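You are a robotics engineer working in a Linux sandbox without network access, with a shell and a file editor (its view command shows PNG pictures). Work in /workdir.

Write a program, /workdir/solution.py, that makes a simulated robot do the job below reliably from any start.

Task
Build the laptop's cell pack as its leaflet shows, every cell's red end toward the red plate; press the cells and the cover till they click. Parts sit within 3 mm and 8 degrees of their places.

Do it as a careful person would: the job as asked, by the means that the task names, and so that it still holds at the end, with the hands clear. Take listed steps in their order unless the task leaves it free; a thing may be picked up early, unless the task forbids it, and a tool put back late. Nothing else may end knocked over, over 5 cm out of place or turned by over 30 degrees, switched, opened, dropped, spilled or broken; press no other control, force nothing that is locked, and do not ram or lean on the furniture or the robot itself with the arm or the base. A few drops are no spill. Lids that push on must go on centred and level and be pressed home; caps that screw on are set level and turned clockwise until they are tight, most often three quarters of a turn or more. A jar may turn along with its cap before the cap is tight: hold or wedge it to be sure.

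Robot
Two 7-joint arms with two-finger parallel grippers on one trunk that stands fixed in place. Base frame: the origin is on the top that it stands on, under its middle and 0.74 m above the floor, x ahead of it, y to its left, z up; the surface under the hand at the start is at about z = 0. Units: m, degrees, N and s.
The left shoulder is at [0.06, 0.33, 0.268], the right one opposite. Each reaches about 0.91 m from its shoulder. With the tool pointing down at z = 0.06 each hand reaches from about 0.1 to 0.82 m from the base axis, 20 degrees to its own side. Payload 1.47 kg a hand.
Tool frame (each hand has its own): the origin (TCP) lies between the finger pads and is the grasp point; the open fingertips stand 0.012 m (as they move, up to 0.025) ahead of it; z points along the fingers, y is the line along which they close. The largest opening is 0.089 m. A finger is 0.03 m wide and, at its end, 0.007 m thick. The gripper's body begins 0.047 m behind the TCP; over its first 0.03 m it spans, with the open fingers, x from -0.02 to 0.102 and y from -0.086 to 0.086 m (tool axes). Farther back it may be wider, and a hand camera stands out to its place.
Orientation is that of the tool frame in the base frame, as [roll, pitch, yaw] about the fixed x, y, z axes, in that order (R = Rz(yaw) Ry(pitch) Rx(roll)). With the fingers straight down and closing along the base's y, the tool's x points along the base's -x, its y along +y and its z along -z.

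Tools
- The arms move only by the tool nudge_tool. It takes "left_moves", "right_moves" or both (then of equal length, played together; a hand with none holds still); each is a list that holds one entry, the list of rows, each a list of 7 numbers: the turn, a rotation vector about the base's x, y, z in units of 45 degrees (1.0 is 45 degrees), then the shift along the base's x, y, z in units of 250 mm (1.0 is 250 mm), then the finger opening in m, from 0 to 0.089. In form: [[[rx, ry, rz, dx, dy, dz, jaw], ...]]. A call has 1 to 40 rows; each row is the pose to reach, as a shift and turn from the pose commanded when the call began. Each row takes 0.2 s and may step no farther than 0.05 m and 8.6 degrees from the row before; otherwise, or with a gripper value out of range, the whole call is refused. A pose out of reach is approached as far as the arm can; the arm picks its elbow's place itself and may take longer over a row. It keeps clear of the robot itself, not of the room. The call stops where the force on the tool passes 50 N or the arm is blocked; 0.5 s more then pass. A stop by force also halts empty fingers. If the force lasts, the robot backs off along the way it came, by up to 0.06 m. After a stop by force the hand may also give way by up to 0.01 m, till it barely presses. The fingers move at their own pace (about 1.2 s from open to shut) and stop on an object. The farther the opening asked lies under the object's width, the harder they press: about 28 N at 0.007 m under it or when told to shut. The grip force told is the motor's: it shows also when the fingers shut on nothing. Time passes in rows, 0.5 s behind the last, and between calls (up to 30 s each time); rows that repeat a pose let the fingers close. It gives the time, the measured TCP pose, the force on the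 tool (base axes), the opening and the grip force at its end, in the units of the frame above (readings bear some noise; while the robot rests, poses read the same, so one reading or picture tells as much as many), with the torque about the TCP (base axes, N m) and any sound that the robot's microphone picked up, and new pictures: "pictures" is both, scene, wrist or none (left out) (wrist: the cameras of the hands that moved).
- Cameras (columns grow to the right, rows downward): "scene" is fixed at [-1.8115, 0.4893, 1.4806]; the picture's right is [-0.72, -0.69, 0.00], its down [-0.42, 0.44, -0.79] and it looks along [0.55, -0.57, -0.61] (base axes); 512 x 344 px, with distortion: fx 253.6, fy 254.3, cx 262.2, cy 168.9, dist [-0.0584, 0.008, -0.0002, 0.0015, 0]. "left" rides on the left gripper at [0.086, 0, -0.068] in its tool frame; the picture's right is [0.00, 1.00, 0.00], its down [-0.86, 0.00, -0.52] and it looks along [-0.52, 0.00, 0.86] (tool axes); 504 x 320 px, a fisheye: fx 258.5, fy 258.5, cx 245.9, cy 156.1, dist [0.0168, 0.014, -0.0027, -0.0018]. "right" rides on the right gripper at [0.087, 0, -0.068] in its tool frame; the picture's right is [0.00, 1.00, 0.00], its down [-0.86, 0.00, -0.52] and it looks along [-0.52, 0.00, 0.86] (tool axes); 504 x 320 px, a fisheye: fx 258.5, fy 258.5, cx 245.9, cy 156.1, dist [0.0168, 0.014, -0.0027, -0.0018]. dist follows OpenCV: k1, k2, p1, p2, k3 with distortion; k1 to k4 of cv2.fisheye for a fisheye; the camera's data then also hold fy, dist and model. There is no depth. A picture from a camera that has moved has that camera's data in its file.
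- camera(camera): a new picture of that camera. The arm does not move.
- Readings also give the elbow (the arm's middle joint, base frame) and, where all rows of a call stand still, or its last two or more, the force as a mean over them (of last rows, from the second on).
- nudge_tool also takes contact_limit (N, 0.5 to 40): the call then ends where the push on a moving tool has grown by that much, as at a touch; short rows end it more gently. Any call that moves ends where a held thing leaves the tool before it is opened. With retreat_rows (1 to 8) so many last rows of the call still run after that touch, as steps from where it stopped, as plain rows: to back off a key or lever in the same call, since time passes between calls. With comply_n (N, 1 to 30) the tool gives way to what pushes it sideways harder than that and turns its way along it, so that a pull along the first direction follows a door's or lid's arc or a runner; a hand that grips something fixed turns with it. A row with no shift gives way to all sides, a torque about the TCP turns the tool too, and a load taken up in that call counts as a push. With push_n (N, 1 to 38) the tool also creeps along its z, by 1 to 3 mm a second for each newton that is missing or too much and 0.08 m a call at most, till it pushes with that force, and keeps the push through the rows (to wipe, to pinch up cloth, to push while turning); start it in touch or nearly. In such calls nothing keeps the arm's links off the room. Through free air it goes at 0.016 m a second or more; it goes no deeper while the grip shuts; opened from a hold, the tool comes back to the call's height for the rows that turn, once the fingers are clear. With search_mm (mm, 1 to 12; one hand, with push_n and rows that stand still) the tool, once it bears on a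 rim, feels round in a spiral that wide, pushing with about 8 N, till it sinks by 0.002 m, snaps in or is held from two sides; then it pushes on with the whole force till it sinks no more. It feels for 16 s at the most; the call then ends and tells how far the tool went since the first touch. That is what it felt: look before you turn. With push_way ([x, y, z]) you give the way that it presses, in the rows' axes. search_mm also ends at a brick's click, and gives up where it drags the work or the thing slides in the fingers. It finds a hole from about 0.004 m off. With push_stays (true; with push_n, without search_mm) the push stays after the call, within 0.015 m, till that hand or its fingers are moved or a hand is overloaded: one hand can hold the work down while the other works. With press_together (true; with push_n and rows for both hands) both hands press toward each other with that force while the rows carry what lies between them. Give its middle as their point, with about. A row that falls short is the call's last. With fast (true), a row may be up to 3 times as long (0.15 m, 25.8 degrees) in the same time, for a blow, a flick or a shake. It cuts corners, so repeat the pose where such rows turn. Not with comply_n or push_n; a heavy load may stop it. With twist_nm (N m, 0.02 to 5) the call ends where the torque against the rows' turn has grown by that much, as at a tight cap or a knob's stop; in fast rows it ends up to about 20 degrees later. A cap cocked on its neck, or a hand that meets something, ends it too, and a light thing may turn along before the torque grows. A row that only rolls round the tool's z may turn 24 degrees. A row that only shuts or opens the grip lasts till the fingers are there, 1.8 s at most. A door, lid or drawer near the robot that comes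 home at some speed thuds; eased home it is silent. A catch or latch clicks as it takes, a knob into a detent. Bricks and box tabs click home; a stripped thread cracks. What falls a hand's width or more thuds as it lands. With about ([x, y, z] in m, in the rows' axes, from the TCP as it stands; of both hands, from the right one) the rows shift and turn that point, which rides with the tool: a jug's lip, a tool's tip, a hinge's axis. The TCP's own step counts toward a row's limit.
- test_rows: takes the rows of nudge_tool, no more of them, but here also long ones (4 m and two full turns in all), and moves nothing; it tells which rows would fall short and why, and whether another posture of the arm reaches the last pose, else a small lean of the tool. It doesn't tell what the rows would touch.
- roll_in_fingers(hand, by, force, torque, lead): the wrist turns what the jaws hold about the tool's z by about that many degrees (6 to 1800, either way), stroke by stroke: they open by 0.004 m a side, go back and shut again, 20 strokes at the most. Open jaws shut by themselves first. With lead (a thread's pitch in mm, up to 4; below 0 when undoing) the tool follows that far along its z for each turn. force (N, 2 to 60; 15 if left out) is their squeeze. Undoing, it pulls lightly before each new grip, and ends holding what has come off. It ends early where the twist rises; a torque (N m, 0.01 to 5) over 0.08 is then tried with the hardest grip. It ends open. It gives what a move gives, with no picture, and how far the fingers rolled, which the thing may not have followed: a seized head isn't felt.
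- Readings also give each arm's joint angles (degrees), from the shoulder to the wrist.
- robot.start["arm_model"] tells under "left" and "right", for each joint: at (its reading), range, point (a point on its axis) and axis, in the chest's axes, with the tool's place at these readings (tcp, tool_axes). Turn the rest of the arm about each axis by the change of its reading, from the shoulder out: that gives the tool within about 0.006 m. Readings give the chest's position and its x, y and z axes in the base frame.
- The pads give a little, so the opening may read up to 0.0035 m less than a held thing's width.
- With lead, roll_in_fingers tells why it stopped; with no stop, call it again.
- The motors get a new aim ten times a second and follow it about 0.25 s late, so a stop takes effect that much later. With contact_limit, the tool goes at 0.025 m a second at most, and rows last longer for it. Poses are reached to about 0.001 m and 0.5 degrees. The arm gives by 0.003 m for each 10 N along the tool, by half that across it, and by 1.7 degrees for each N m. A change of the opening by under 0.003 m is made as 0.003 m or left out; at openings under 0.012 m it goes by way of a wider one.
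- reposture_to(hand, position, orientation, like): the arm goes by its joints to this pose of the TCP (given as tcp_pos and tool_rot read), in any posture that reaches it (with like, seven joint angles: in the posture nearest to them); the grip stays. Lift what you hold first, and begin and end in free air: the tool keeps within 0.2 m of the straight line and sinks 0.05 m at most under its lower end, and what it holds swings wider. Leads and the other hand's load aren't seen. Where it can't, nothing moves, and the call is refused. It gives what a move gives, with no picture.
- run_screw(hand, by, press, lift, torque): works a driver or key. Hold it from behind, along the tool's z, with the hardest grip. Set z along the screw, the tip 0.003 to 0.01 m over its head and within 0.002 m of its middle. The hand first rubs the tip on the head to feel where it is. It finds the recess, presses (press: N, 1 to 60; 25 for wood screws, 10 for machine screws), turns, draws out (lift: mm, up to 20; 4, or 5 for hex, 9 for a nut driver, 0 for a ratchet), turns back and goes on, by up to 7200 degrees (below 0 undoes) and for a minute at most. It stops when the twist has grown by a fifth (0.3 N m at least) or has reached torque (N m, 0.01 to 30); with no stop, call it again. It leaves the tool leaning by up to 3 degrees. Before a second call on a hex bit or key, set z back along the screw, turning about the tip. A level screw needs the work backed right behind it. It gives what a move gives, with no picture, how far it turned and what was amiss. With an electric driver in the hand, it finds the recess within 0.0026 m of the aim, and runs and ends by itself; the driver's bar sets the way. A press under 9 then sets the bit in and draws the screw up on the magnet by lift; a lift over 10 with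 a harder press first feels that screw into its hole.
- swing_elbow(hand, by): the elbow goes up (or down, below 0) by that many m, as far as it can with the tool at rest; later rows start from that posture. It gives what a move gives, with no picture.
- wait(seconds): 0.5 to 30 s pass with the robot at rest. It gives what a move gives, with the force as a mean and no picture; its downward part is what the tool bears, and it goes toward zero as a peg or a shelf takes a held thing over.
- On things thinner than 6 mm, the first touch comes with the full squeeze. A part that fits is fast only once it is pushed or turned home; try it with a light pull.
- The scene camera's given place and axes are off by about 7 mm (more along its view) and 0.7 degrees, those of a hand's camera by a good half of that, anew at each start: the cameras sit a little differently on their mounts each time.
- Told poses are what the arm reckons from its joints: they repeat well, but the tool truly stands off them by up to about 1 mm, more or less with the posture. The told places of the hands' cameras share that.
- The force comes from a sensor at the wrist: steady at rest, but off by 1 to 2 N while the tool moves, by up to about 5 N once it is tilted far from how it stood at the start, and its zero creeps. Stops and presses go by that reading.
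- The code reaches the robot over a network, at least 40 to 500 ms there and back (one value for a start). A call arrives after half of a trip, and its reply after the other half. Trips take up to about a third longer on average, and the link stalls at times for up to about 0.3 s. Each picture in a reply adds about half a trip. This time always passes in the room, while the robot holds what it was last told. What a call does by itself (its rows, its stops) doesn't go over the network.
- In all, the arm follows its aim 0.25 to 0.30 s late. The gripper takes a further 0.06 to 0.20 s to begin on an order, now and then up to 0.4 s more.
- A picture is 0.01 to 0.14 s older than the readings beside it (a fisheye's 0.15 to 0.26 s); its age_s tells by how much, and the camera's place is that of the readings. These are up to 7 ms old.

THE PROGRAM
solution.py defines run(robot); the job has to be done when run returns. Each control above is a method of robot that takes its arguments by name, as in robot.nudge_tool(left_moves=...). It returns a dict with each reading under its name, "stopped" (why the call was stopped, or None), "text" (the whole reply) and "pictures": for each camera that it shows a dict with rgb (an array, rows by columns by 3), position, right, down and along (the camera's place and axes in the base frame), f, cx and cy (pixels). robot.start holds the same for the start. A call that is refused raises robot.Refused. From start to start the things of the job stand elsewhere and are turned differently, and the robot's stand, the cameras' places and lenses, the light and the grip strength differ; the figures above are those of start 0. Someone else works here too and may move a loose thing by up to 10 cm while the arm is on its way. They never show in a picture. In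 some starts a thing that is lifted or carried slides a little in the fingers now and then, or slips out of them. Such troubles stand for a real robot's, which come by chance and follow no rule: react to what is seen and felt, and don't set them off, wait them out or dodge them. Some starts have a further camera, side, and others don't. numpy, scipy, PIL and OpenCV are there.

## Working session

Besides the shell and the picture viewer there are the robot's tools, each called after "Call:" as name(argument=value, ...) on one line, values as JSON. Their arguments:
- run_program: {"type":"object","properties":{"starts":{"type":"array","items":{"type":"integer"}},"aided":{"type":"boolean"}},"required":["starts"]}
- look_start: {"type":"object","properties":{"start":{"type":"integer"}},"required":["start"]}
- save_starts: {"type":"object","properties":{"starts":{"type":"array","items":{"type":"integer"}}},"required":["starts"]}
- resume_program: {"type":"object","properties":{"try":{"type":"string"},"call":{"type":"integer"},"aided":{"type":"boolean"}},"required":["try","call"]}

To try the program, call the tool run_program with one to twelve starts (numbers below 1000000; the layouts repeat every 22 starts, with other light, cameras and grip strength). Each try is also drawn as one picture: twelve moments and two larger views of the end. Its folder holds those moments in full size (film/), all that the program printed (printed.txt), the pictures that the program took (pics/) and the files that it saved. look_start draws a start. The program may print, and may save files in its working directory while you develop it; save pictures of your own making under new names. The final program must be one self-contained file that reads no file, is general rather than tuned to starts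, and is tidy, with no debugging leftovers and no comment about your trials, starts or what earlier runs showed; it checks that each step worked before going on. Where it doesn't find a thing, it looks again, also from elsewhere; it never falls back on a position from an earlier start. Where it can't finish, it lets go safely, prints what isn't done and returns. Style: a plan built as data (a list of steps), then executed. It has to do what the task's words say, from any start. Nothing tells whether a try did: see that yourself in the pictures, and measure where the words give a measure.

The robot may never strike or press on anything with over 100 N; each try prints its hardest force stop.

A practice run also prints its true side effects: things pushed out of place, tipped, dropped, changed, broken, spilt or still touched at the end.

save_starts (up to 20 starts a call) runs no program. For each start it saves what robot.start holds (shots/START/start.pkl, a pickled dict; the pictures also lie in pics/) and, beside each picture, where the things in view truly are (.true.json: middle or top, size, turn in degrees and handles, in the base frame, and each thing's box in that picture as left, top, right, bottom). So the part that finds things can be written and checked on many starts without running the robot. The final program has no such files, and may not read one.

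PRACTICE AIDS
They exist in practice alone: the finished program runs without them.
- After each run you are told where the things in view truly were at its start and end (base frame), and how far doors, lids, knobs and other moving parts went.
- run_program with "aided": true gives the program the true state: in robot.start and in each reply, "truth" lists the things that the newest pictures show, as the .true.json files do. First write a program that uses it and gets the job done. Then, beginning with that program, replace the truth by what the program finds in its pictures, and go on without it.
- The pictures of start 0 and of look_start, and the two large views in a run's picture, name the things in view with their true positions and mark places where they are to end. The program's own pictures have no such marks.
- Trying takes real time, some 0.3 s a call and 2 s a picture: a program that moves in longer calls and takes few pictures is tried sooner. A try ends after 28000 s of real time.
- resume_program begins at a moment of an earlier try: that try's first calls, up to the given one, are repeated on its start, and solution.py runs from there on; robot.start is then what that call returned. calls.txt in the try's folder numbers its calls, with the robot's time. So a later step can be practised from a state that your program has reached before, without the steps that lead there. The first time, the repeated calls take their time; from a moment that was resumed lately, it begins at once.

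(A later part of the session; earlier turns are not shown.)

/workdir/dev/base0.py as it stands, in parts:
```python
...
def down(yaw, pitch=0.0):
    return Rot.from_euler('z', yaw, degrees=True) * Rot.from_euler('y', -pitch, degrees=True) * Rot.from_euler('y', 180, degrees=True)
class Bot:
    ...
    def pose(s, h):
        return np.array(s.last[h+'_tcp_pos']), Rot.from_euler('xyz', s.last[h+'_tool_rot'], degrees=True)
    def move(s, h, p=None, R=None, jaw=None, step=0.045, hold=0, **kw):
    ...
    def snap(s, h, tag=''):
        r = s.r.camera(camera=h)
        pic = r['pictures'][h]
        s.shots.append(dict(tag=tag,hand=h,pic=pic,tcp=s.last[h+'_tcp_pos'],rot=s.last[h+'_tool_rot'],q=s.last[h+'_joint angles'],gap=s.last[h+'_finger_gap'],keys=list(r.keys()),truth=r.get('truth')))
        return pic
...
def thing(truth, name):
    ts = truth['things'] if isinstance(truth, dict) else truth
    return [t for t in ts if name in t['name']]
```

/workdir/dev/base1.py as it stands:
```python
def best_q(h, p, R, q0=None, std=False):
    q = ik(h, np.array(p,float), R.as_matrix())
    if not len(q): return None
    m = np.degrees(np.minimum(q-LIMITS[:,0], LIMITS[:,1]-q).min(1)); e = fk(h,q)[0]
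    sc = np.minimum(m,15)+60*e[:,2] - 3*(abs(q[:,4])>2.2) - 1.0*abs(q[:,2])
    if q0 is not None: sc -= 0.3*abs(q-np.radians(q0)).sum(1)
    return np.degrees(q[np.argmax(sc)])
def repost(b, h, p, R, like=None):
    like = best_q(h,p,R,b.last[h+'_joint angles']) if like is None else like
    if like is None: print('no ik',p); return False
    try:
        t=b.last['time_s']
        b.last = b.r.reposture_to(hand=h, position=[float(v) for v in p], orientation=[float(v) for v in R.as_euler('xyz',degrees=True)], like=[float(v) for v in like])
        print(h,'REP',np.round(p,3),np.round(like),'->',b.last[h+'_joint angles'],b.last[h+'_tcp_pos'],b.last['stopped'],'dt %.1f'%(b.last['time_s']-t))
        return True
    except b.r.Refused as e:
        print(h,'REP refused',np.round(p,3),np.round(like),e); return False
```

```bash
cd /workdir; cat > dev/cam0.py <<'E'
import numpy as np, cv2, pickle
from scipy.spatial.transform import Rotation as Rot
np.set_printoptions(precision=3,suppress=True,linewidth=170)
def proj_cam(pic, X):
    r=np.hypot(X[...,0],X[...,1]); th=np.arctan2(r,X[...,2]); k=pic['dist']; t2=th*th
    s=th*(1+t2*(k[0]+t2*(k[1]+t2*(k[2]+t2*k[3]))))/np.maximum(r,1e-9)
    return np.stack([pic['cx']+pic['f']*s*X[...,0],pic['cy']+pic['fy']*s*X[...,1]],-1)
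def rays_cam(pic, uv):
    x=(uv[...,0]-pic['cx'])/pic['f']; y=(uv[...,1]-pic['cy'])/pic['fy']; rd=np.maximum(np.hypot(x,y),1e-9); th=rd.copy(); k=pic['dist']
    for _ in range(8):
        t2=th*th; th=rd/(1+t2*(k[0]+t2*(k[1]+t2*(k[2]+t2*k[3]))))
    return np.stack([x/rd*np.sin(th),y/rd*np.sin(th),np.cos(th)],-1)
def told(pic):
    R=np.array([pic['right'],pic['down'],pic['along']]).T
    return np.array(pic['position']),Rot.from_matrix(R).as_matrix()
def proj(pic,pose,P): return proj_cam(pic,(P-pose[0])@pose[1])
def sample(img,uv): return cv2.remap(img,uv[...,0].astype(np.float32),uv[...,1].astype(np.float32),cv2.INTER_CUBIC)
def Rz(d): return Rot.from_euler('z',d,degrees=True).as_matrix()
def ortho(pic,pose,c,yaw,z,w,h,res,img=None):
    xs=np.arange(-w/2,w/2+1e-9,res); ys=np.arange(h/2,-h/2-1e-9,-res); X,Y=np.meshgrid(xs,ys)
    P=np.stack([X,Y,0*X+z],-1)@Rz(yaw).T+[c[0],c[1],0]
    return sample(pic['rgb'] if img is None else img,proj(pic,pose,P))
def save(f,rgb,g=.6): cv2.imwrite(f,(255*(np.clip(rgb[...,::-1]/255.,0,1))**g).astype(np.uint8))
E
cat > tools/c0.py <<'E'
import sys; sys.path.insert(0,'dev')
from cam0 import *
S=pickle.load(open('runs/006_start19/shots.pkl','rb'))
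S=[s for s in S if s['tag']=='shell' and s['hand']=='right']
t=[t for t in S[0]['truth'] if 'lower' in t['name']][0]
ims=[ortho(s['pic'],told(s['pic']),t['centre'],t['yaw'],0.002,0.24,0.075,0.00025) for s in S]
save('tmp/m.png',np.hstack([np.vstack(ims[:6]),np.vstack(ims[6:12])]))
E
python3 tools/c0.py
```

```text
(no output)
```

View /workdir/tmp/m.png

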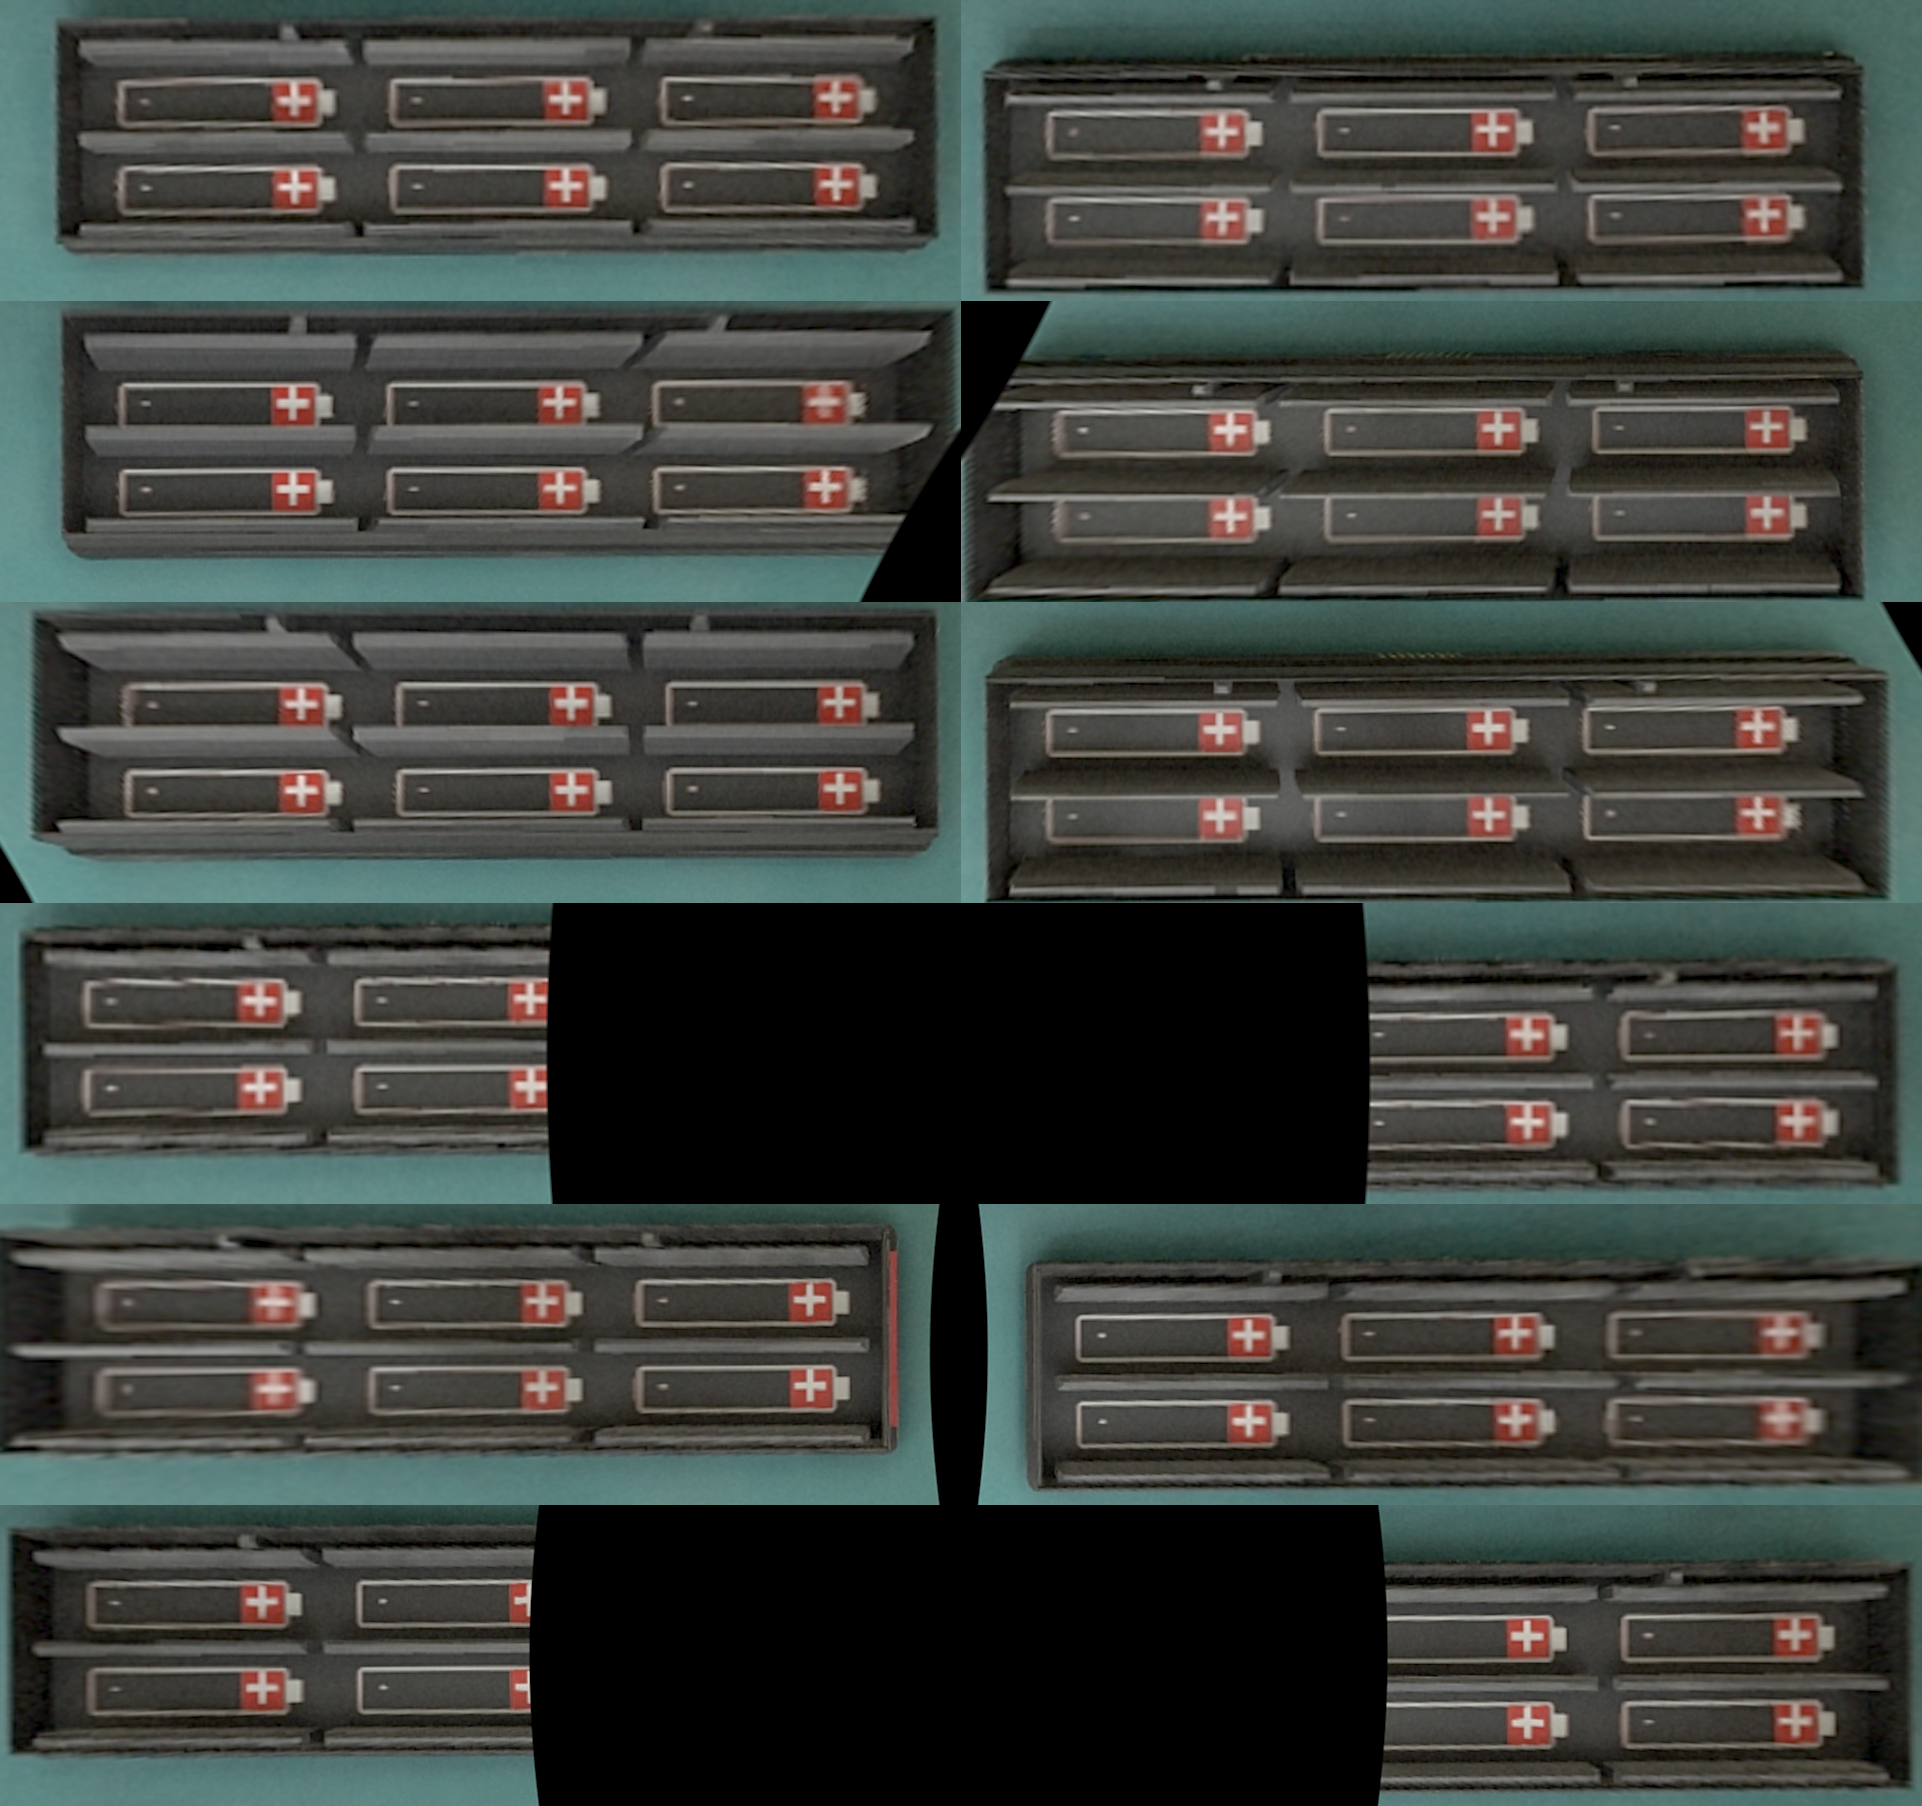

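```bash
cd /workdir; cat > tools/c1.py <<'E'
import sys; sys.path.insert(0,'dev')
from cam0 import *
from scipy.optimize import least_squares
res=0.00025
def tmpl():
    n=4; r=res/n; xs=(np.arange(-22*n,23*n)-(n-1)/2+0)*r; X,Y=np.meshgrid(xs,xs)
    T=(((abs(X)<.001)&(abs(Y)<.0042))|((abs(Y)<.001)&(abs(X)<.0042))).astype(np.float32)
    T=cv2.resize(T,(45,45),interpolation=cv2.INTER_AREA)
    return cv2.GaussianBlur(T,(0,0),1.5)[3:-3,3:-3]
T=tmpl()
def peak(M):
    y,x=np.unravel_index(M.argmax(),M.shape)
    if 0<y<M.shape[0]-1 and 0<x<M.shape[1]-1:
        dx=.5*(M[y,x-1]-M[y,x+1])/(M[y,x-1]-2*M[y,x]+M[y,x+1]); dy=.5*(M[y-1,x]-M[y+1,x])/(M[y-1,x]-2*M[y,x]+M[y+1,x])
        return x+dx,y+dy,M[y,x]
    return x,y,0
PL=np.array([[0.068*i+0.018,-0.001+0.011*j,0.002] for i in(-1,0,1) for j in(-1,1)])
def tcp(s): return np.array(s['tcp']),Rot.from_euler('xyz',s['rot'],degrees=True).as_matrix()
data={}
for st in (11,17,19):
  A=pickle.load(open(f'runs/006_start{st}/shots.pkl','rb'))
  t=[t for t in A[0]['truth'] if 'lower' in t['name']][0]
  for h in ('left','right'):
    obs=[]
    for s in A:
        if s['tag']!='shell' or s['hand']!=h: continue
        pose=told(s['pic']); c=np.array(t['centre'])*[1,1,0]; ids=[];uv=[]
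        for k,p in enumerate(PL):
            P=Rz(t['yaw'])@p+c
            o=ortho(s['pic'],pose,P,t['yaw'],0.002,0.030,0.030,res)[...,1].astype(np.float32)
            x,y,v=peak(cv2.matchTemplate(o,T,cv2.TM_CCOEFF_NORMED))
            Q=P+Rz(t['yaw'])@[(x+19-60)*res,-(y+19-60)*res,0]; u=proj(s['pic'],pose,Q)
            if v>.7 and 10<u[0]<494 and 10<u[1]<310: ids.append(k);uv.append(u)
        obs.append((s,np.array(ids),np.array(uv)))
    data[st,h]=(t,obs)
pickle.dump(data,open('tmp/cal.pkl','wb'))
C0=np.array([0.0865,0,-0.0685]); a=np.arcsin(0.517); R0=np.array([[0,1,0],[-np.cos(a),0,-np.sin(a)],[-np.sin(a),0,np.cos(a)]]).T
for mode in ('tcp','cam'):
  for key,(t,obs) in data.items():
    def f(x):
        r=[]
        for s,ids,uv in obs:
            if not len(ids): continue
            if mode=='tcp':
                p,R=tcp(s); pose=(p+R@(C0+x[:3]*1e-3),R@R0@Rot.from_rotvec(x[3:6],degrees=True).as_matrix())
            else:
                p,R=told(s['pic']); pose=(p+R@R0.T@(x[:3]*1e-3),R@Rot.from_rotvec(x[3:6],degrees=True).as_matrix())
            P=PL[ids]@Rz(t['yaw']+x[8]).T+[t['centre'][0]+x[6]*1e-3,t['centre'][1]+x[7]*1e-3,0]
            r.append((proj(s['pic'],pose,P)-uv).ravel())
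        return np.concatenate(r)
    o=least_squares(f,np.zeros(9),loss='soft_l1'); print(mode,key,len(o.fun)//2,o.x.round(2),'rms',np.sqrt(np.mean(o.fun**2)).round(2))
E
python3 tools/c1.py
```

```text
tcp (11, 'left') 60 [-0.7  -0.2  -1.01 -0.02  0.01 -0.09  0.36  0.84 -0.44] rms 0.75
tcp (11, 'right') 60 [ 0.26  4.61 -1.37  0.45  0.04 -0.36  0.12  0.84 -0.42] rms 0.73
tcp (17, 'left') 60 [-1.57 -0.85  1.73  0.13  0.53 -0.05 -0.07 -0.03  0.33] rms 0.77
tcp (17, 'right') 60 [ 0.1  -2.82 -1.13 -0.47 -0.24 -0.44 -0.07  0.27  0.36] rms 0.65
tcp (19, 'left') 60 [ 1.84  0.61 -1.79 -0.07  0.27  0.11 -1.05  0.08  0.12] rms 0.76
tcp (19, 'right') 60 [ 4.33  5.13 -2.37  0.03 -0.3   0.18 -0.6  -0.05  0.03] rms 0.65
cam (11, 'left') 60 [-0.56  0.15 -0.64 -0.12 -0.1  -0.08 -1.31  1.42 -0.43] rms 0.75
cam (11, 'right') 60 [ 0.32  4.65 -0.87  0.34  0.04 -0.3   0.28  1.14 -0.46] rms 0.65
cam (17, 'left') 60 [-1.72 -0.6   1.95  0.2   0.43 -0.05 -1.19 -1.5   0.33] rms 0.71
cam (17, 'right') 60 [ 0.15 -2.76 -0.82 -0.51 -0.25 -0.38 -0.24  0.58  0.33] rms 0.61
cam (19, 'left') 60 [ 1.82  0.26 -1.57 -0.11  0.4   0.13 -2.42 -0.76  0.13] rms 0.74
cam (19, 'right') 60 [ 4.33  5.05 -2.23  0.01 -0.3   0.13 -0.79  0.58  0.09] rms 0.65
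```

```bash
cd /workdir; cat > tools/c2.py <<'E'
import sys; sys.path.insert(0,'dev')
from cam0 import *
from scipy.optimize import least_squares
data=pickle.load(open('tmp/cal.pkl','rb'))
def tcp(s): return np.array(s['tcp']),Rot.from_euler('xyz',s['rot'],degrees=True).as_matrix()
C0=np.array([0.0865,0,-0.0685]); a=np.arcsin(0.517); R0=np.array([[0,1,0],[-np.cos(a),0,-np.sin(a)],[-np.sin(a),0,np.cos(a)]]).T
for lens in (0,1):
 for mode in ('tcp','cam'):
  for key,(t,obs) in data.items():
    def f(x):
        r=[]
        PL=np.array([[(0.068+x[9]*1e-3)*i+0.018,-0.001+(0.011+x[10]*.5e-3)*j,0.002+x[11]*1e-3] for i in(-1,0,1) for j in(-1,1)])
        for s,ids,uv in obs:
            if not len(ids): continue
            pic=dict(s['pic'])
            if lens: pic['f']+=x[12]; pic['fy']+=x[12]; pic['cx']+=x[13]; pic['cy']+=x[14]; pic['dist']=pic['dist']+[x[15]*.01,0,0,0]
            if mode=='tcp':
                p,R=tcp(s); pose=(p+R@(C0+x[:3]*1e-3),R@R0@Rot.from_rotvec(x[3:6],degrees=True).as_matrix())
            else:
                p,R=told(s['pic']); pose=(p+R@R0.T@(x[:3]*1e-3),R@Rot.from_rotvec(x[3:6],degrees=True).as_matrix())
            P=PL[ids]@Rz(t['yaw']+x[8]).T+[t['centre'][0]+x[6]*1e-3,t['centre'][1]+x[7]*1e-3,0]
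            r.append((proj(pic,pose,P)-uv).ravel())
        return np.concatenate(r+[x[11:12]*10,x[12:]*.01])
    o=least_squares(f,np.zeros(16),loss='soft_l1'); print(mode,key[0],key[1][0],o.x[[0,1,2,3,4,5,9,10]+[12,13,14,15]*lens].round(2),'rms',np.sqrt(np.mean(o.fun**2)).round(2))
E
python3 tools/c2.py
```

```text
tcp 11 l [ 0.23 -0.25 -1.72 -0.24  0.02 -0.09  1.03  0.21] rms 0.18
tcp 11 r [ 1.1   4.62 -2.09  0.25  0.05 -0.36  1.    0.16] rms 0.2
tcp 17 l [-0.78 -0.78  1.   -0.06  0.51 -0.05  1.01  0.14] rms 0.24
tcp 17 r [ 0.85 -2.89 -1.78 -0.65 -0.22 -0.44  0.9   0.17] rms 0.17
tcp 19 l [ 2.8   0.59 -2.54 -0.29  0.27  0.11  1.02  0.23] rms 0.26
tcp 19 r [ 5.09  5.08 -3.01 -0.15 -0.28  0.18  0.89  0.13] rms 0.21
cam 11 l [ 0.24  0.05 -1.4  -0.29 -0.07 -0.08  1.    0.2 ] rms 0.24
cam 11 r [ 1.03  4.67 -1.52  0.18  0.05 -0.3   0.87  0.11] rms 0.22
cam 17 l [-0.97 -0.62  1.29  0.02  0.44 -0.05  0.95  0.13] rms 0.19
cam 17 r [ 0.81 -2.83 -1.44 -0.66 -0.24 -0.38  0.83  0.15] rms 0.18
cam 19 l [ 2.75  0.31 -2.3  -0.33  0.38  0.13  1.01  0.23] rms 0.25
cam 19 r [ 5.08  5.07 -2.84 -0.17 -0.3   0.13  0.88  0.12] rms 0.24
tcp 11 l [ 0.38 -0.3  -1.96 -0.15 -0.36 -0.09  1.03  0.22  0.42 -1.79 -0.43  0.01] rms 0.17
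tcp 11 r [ 1.27  4.6  -2.38  0.34 -0.21 -0.37  1.01  0.17  0.5  -1.21 -0.38 -0.  ] rms 0.2
tcp 17 l [-1.11 -0.78  1.62 -0.1   0.38 -0.05  1.01  0.14 -1.5  -0.58  0.12  0.47] rms 0.23
tcp 17 r [ 1.14 -2.93 -2.38 -0.66 -0.54 -0.44  0.9   0.18  1.28 -1.48  0.18 -0.33] rms 0.16
tcp 19 l [ 3.39  0.57 -3.61 -0.19  0.05  0.11  1.04  0.25  2.3  -1.06 -0.38 -0.57] rms 0.24
tcp 19 r [ 5.18  5.   -3.13 -0.07 -0.98  0.18  0.9   0.13  0.21 -3.24 -0.36  0.02] rms 0.2
cam 11 l [ 0.18 -0.02 -1.4  -0.43 -0.65 -0.09  1.    0.2  -0.12 -2.74  0.7   0.07] rms 0.23
cam 11 r [ 1.06  4.61 -1.57  0.22 -0.46 -0.31  0.87  0.12 -0.01 -2.37 -0.19  0.12] rms 0.21
cam 17 l [-0.89 -0.65  1.23  0.14  0.2  -0.06  0.95  0.13  0.08 -1.11 -0.58  0.07] rms 0.18
cam 17 r [ 1.06 -2.89 -1.94 -0.67 -0.72 -0.39  0.83  0.15  0.94 -2.3   0.08 -0.15] rms 0.17
cam 19 l [ 2.78  0.31 -2.28 -0.23  0.41  0.13  1.01  0.22  0.12  0.11 -0.48 -0.12] rms 0.25
cam 19 r [ 4.7   4.97 -2.03 -0.05 -0.75  0.13  0.88  0.11 -1.36 -2.16 -0.64  0.09] rms 0.23
```

```bash
cd /workdir; cat > tools/f0.py <<'E'
import sys; sys.path.insert(0,'dev')
from cam0 import *
S=pickle.load(open('runs/006_start19/shots.pkl','rb'))
S=[s for s in S if s['tag']=='fingers' and s['hand']=='right']
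print([s['gap'] for s in S])
ims=[cv2.resize(S[k]['pic']['rgb'][160:,30:480],None,fx=3.5,fy=3.5,interpolation=cv2.INTER_CUBIC) for k in (0,2,4)]
save('tmp/m.png',np.vstack(ims),.55)
E
python3 tools/f0.py
```

```text
[0.0889, 0.0601, 0.04, 0.018, 0.0]
```

View /workdir/tmp/m.png

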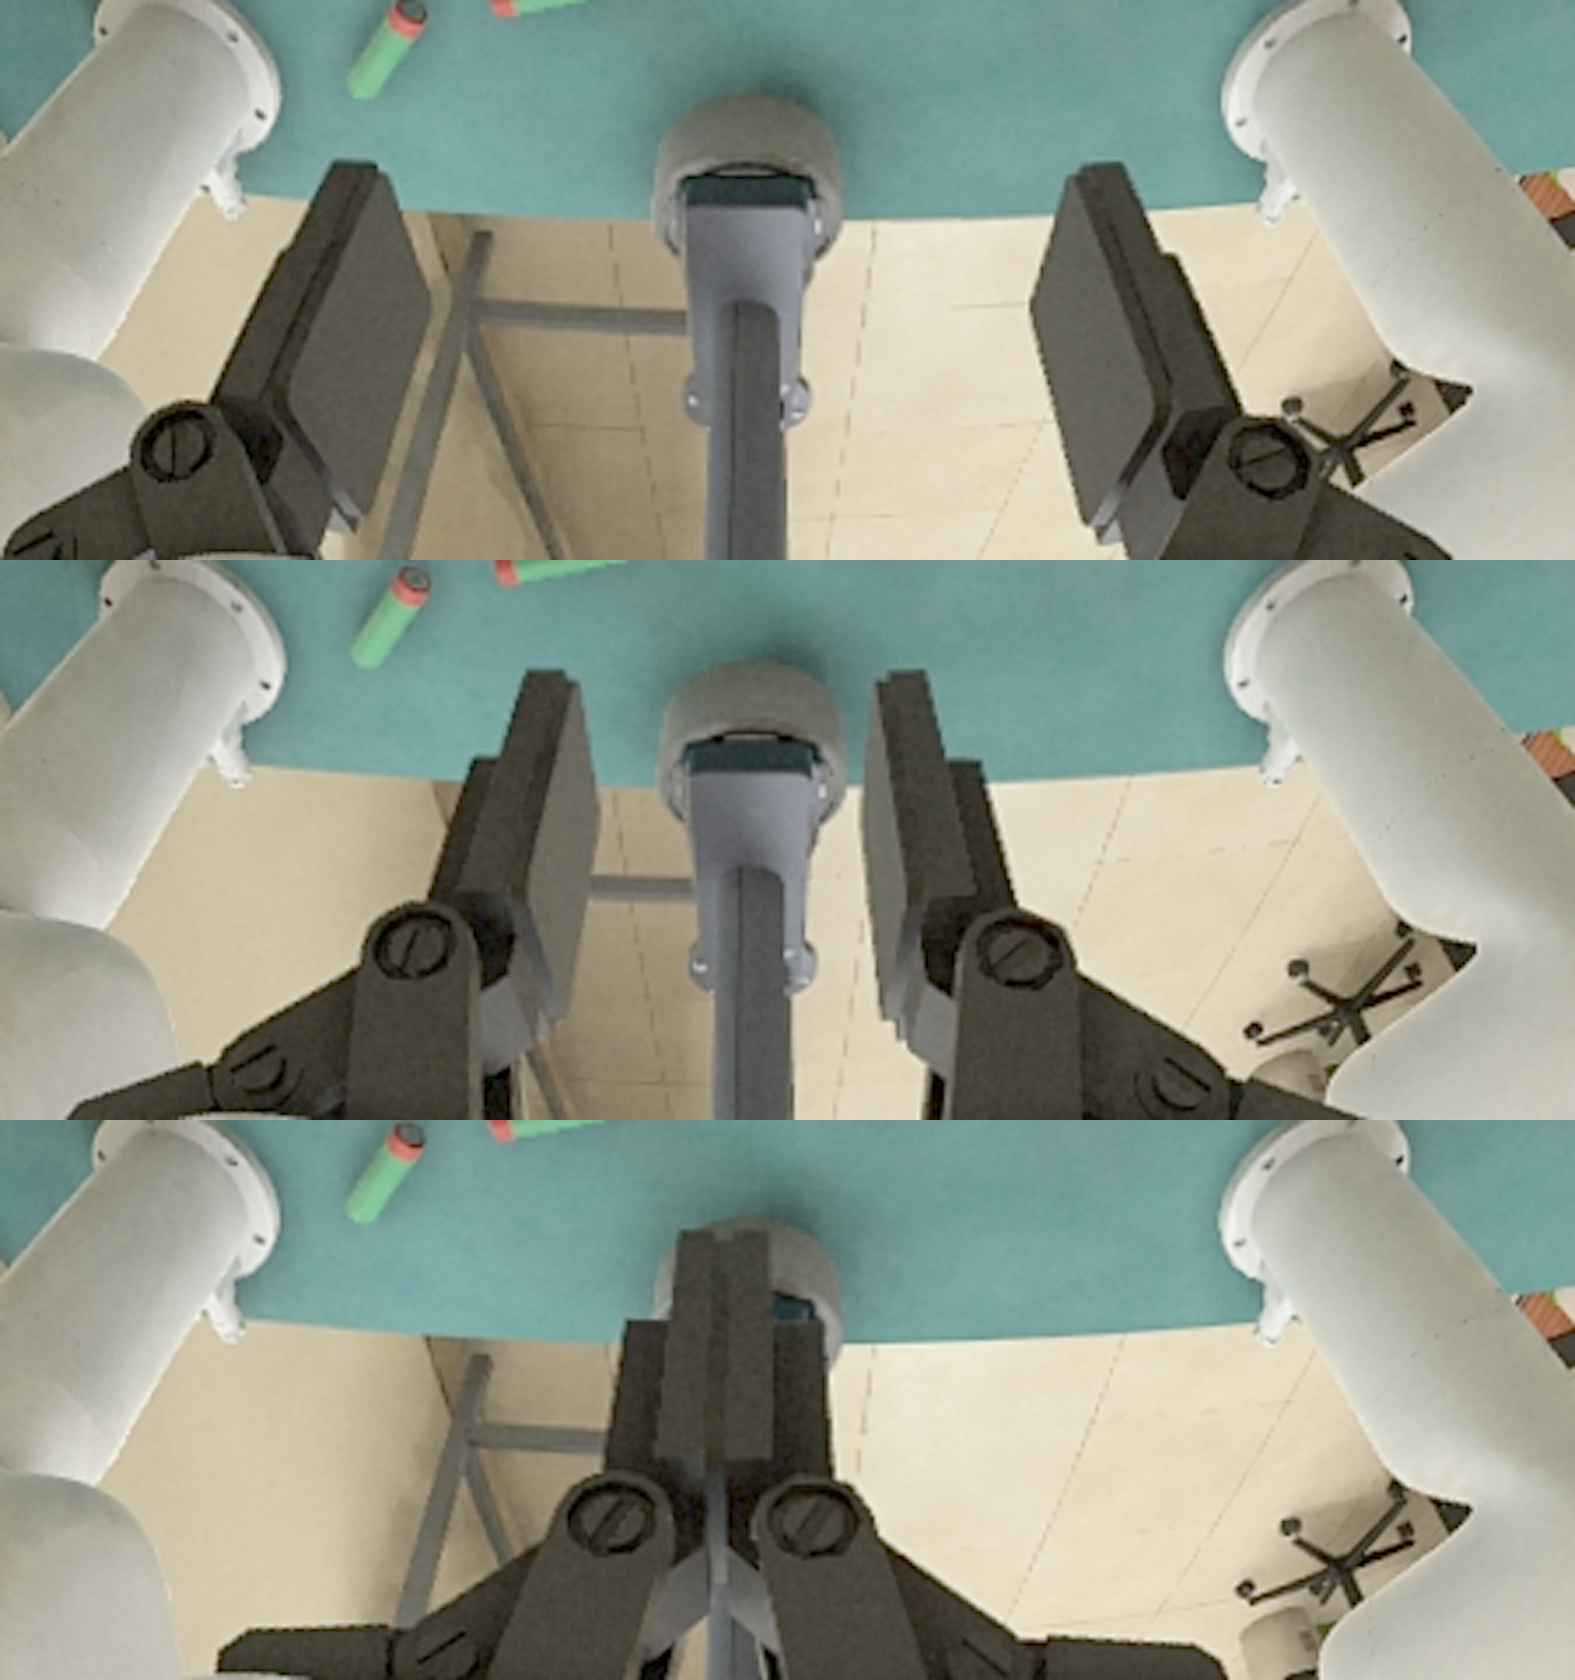

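```bash
cd /workdir; cat > tools/c3.py <<'E'
import sys; sys.path.insert(0,'dev')
from cam0 import *
from scipy.optimize import least_squares
data=pickle.load(open('tmp/cal.pkl','rb'))
def tcp(s): return np.array(s['tcp']),Rot.from_euler('xyz',s['rot'],degrees=True).as_matrix()
C0=np.array([0.0865,0,-0.0685]); a=np.arcsin(0.517); R0=np.array([[0,1,0],[-np.cos(a),0,-np.sin(a)],[-np.sin(a),0,np.cos(a)]]).T
PL=np.array([[0.069*i+0.018,-0.001+0.0111*j,0.002] for i in(-1,0,1) for j in(-1,1)])
views=[];HE={}
for key,(t,obs) in data.items():
    def pose_of(s,x,d=np.zeros(6)):
        p,R=tcp(s); p=p+R@(C0+x[:3]*1e-3); R=R@R0@Rot.from_rotvec(x[3:6],degrees=True).as_matrix()
        Q=Rz(t['yaw']+x[8]); c=[t['centre'][0]+x[6]*1e-3,t['centre'][1]+x[7]*1e-3,0]
        return Q.T@(p-c)+d[:3]*1e-3,Q.T@R@Rot.from_rotvec(d[3:],degrees=True).as_matrix()
    f=lambda x:np.concatenate([(proj(s['pic'],pose_of(s,x),PL[ids])-uv).ravel() for s,ids,uv in obs if len(ids)])
    x=least_squares(f,np.zeros(9),loss='soft_l1').x; print(key,x.round(2)); HE[key]=x
    for s,ids,uv in obs:
        d=least_squares(lambda d:np.r_[(proj(s['pic'],pose_of(s,x,d),PL[ids])-uv).ravel()/.12,d[:3]/.2,d[3:]/.07],np.zeros(6)).x
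        views.append((key,s['pic'],pose_of(s,x,d)))
pickle.dump((views,HE),open('tmp/views.pkl','wb'))
E
python3 tools/c3.py; cat > tools/c4.py <<'E'
import sys; sys.path.insert(0,'dev')
from cam0 import *
views,HE=pickle.load(open('tmp/views.pkl','rb'))
ims=[]
res=0.000125
for z in (0.002,0.008,0.010,0.012):
    acc=0;w=0
    for key,pic,pose in views:
        if key[1]!='right': continue
        o=ortho(pic,pose,(0,0),0,z,0.23,0.064,res).astype(np.float32); m=(o.sum(2)>0)[...,None]
        acc=acc+o*m; w=w+m
    o=np.clip(acc/w*2.2,0,255)
    for k in range(-11,12): o[:8,int(920+k*80)]=255
    for k in range(-3,4): o[int(256+k*80),:8]=255
    ims.append(o)
save('tmp/m.png',np.vstack(ims),.8)
E
python3 tools/c4.py
```

```text
(11, 'left') [ 0.2  -0.25 -1.7  -0.23  0.02 -0.09  0.35  0.79 -0.44]
(11, 'right') [ 1.1   4.62 -2.1   0.25  0.05 -0.36  0.11  0.79 -0.42]
(17, 'left') [-0.78 -0.78  1.   -0.06  0.51 -0.05 -0.08 -0.1   0.33]
(17, 'right') [ 0.95 -2.89 -1.86 -0.67 -0.22 -0.44 -0.08  0.17  0.36]
(19, 'left') [ 2.77  0.59 -2.51 -0.29  0.27  0.11 -1.06  0.02  0.12]
(19, 'right') [ 5.21  5.08 -3.1  -0.17 -0.28  0.18 -0.61 -0.15  0.03]
```

View /workdir/tmp/m.png

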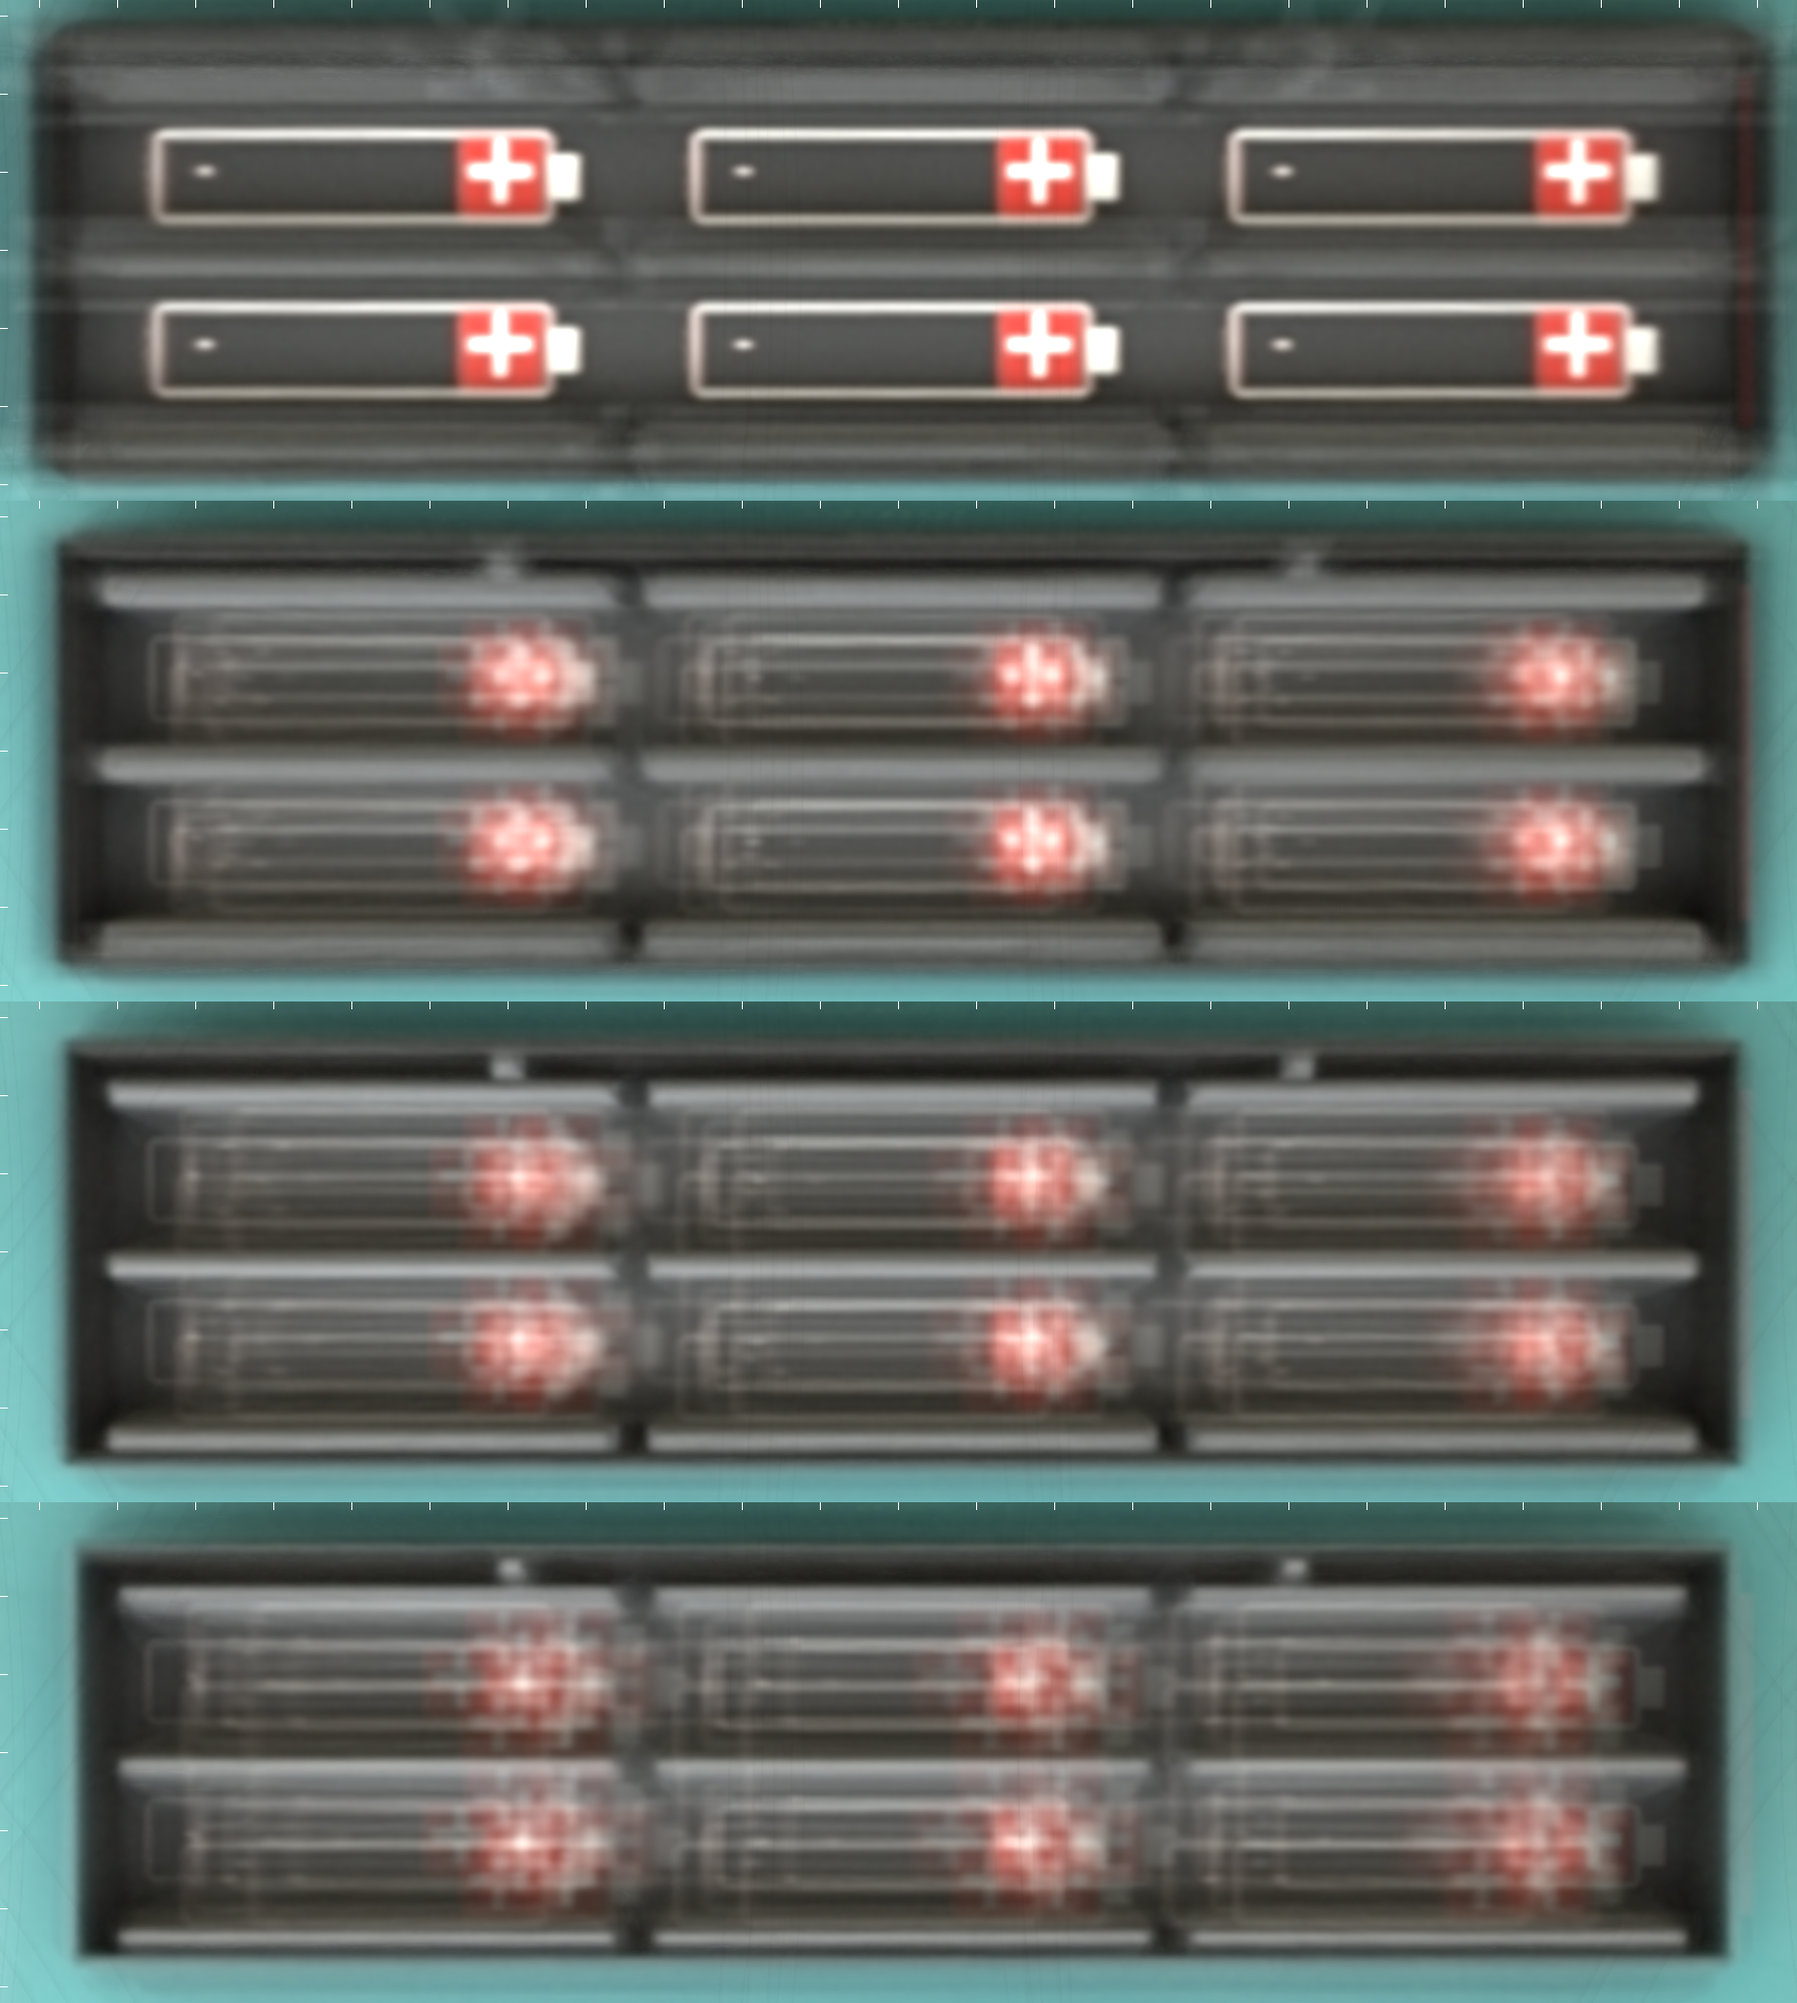

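```bash
cd /workdir; sed -i "s/^import numpy as np, cv2, pickle/import numpy as np, cv2, pickle, builtins\n_log=open('log.txt','w')\ndef print(*a): builtins.print(*a,file=_log,flush=True)/" dev/base0.py
cat dev/base0.py dev/kin0.py dev/base1.py > solution.py; cat >> solution.py <<'E'
def run(robot):
    b = Bot(robot); h='right'
    sh = thing(robot.start['truth'],'lower')[0]; c=np.array(sh['centre'])*[1,1,0]; yaw0=sh['yaw']+90
    b.move('left',[0.3,0.36,0.3])
    repost(b,h,[0.18,0.0,0.12],down(90))
    def raw(rows,tag,**kw):
        b.last=robot.nudge_tool(right_moves=[[[float(v) for v in r] for r in rows]],**kw); l=b.last
        print(tag,l['right_tcp_pos'],l['right_tool_rot'],l['right_force'],l['right_finger_gap'],l['time_s'],l['stopped'])
    for k in range(4): raw([[0,0,0,0,0,0,0.089]],'zero')
    for k in range(6): raw([[0,0,0,0.0003/.25,0,0,0.089]],'x+.3')
    for k in range(4): raw([[0,0,0,0,0.002/.25,0,0.089]]*3,'y+2')
    for k in range(4): raw([[0,0,0,0,0,-0.005/.25,0.089]],'z-5')
    for k in range(4): raw([[0,0,0,0,0,-0.005/.25,0.089]],'z-5 cl',contact_limit=5)
    for k in range(3): raw([[0,0,0.2/45,0,0,0,0.089]],'yaw+.2')
    for k in range(2):
        b.last=robot.wait(seconds=1); print('wait',b.last['right_tcp_pos'],b.last['right_tool_rot'])
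    for jaw in (0.089,0.06,0.04,0.02,0.003,0.0):
        b.move(h,[0.19,0.03,0.035],down(90),jaw=jaw,hold=7)
        b.move(h,[0.19,0.03,0.005],down(90),step=0.002,contact_limit=3)
        if jaw==0: print(b.last['text'])
    b.move(h,[0.19,0.03,0.12],down(90),jaw=0.089)
    for yaw,pitch,off in ((0,25,(0.045,0.0,0.035)),(0,25,(0.045,-0.09,0.035)),(0,0,(0.09,-0.035,0.045)),(90,25,(-0.07,0,0.035)),(90,0,(-0.02,-0.02,0.032)),(180,0,(0.06,0.04,0.032)),(180,25,(0.04,0.06,0.035))):
        f=Rot.from_euler('z',yaw0+yaw,degrees=True).as_matrix()
        repost(b,h,c+f@off+[0,0,0.1],down(yaw0+yaw,pitch))
        b.move(h,c+f@off,down(yaw0+yaw,pitch),hold=2); b.last=robot.wait(seconds=0.5); b.snap(h)
        b.move(h,c+f@off+[0,0,0.1])
    b.save()
E
```

```text
(no output)
```

Call:
run_program(starts=[19], aided=true)

```text
start 19: the program ran to its end; ended at 135 s after 77 calls; force stops 0; side effects: none; picture: runs/007_start19/film.png
truly, at the start (base frame, m): lower battery shell middle [0.266, -0.129, 0.006], turned -88.0 degrees; black contact plate middle [0.362, 0.105, 0.014], turned -94.0 degrees; white contact plate middle [0.368, 0.185, 0.014], turned -94.0 degrees; white contact plate middle [0.359, 0.065, 0.014], turned -94.0 degrees; red contact plate middle [0.365, 0.145, 0.014], turned -94.0 degrees; green guard board middle [0.364, -0.345, 0.014], turned -71.0 degrees; green lithium cell middle [0.08, 0.19, 0.009], turned -40.0 degrees; green lithium cell middle [0.12, 0.091, 0.009], turned 103.0 degrees; green lithium cell middle [0.458, 0.062, 0.009], turned -68.0 degrees; green lithium cell middle [0.449, -0.145, 0.009], turned 105.0 degrees; green lithium cell middle [0.15, -0.048, 0.009], turned -135.0 degrees; green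 lithium cell middle [0.16, -0.308, 0.009], turned -106.0 degrees; battery cover middle [0.351, -0.093, 0.01], turned -88.0 degrees; pink plate rack middle [0.363, 0.125, 0.006], turned -94.0 degrees; pink board rack middle [0.364, -0.345, 0.006], turned -71.0 degrees; pink cell rest middle [0.258, 0.1, 0.004], turned -90.0 degrees
truly, at the end (base frame, m): lower battery shell middle [0.266, -0.129, 0.006], turned -88.0 degrees; black contact plate middle [0.362, 0.105, 0.014], turned -94.0 degrees; white contact plate middle [0.368, 0.185, 0.014], turned -94.0 degrees; white contact plate middle [0.359, 0.065, 0.014], turned -94.0 degrees; red contact plate middle [0.365, 0.145, 0.014], turned -94.0 degrees; green guard board middle [0.364, -0.345, 0.014], turned -71.0 degrees; green lithium cell middle [0.08, 0.19, 0.009], turned -40.0 degrees; green lithium cell middle [0.12, 0.091, 0.009], turned 103.0 degrees; green lithium cell middle [0.458, 0.062, 0.009], turned -68.0 degrees; green lithium cell middle [0.449, -0.145, 0.009], turned 105.0 degrees; green lithium cell middle [0.15, -0.048, 0.009], turned -135.0 degrees; green lithium cell middle [0.16, -0.308, 0.009], turned -106.0 degrees; battery cover middle [0.351, -0.093, 0.01], turned -88.0 degrees; pink cell rest middle [0.258, -0.34, 0.004], turned -90.0 degrees; pink board rack middle [0.364, -0.345, 0.006], turned -71.0 degrees; pink plate rack middle [0.363, 0.125, 0.006], turned -94.0 degrees
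```

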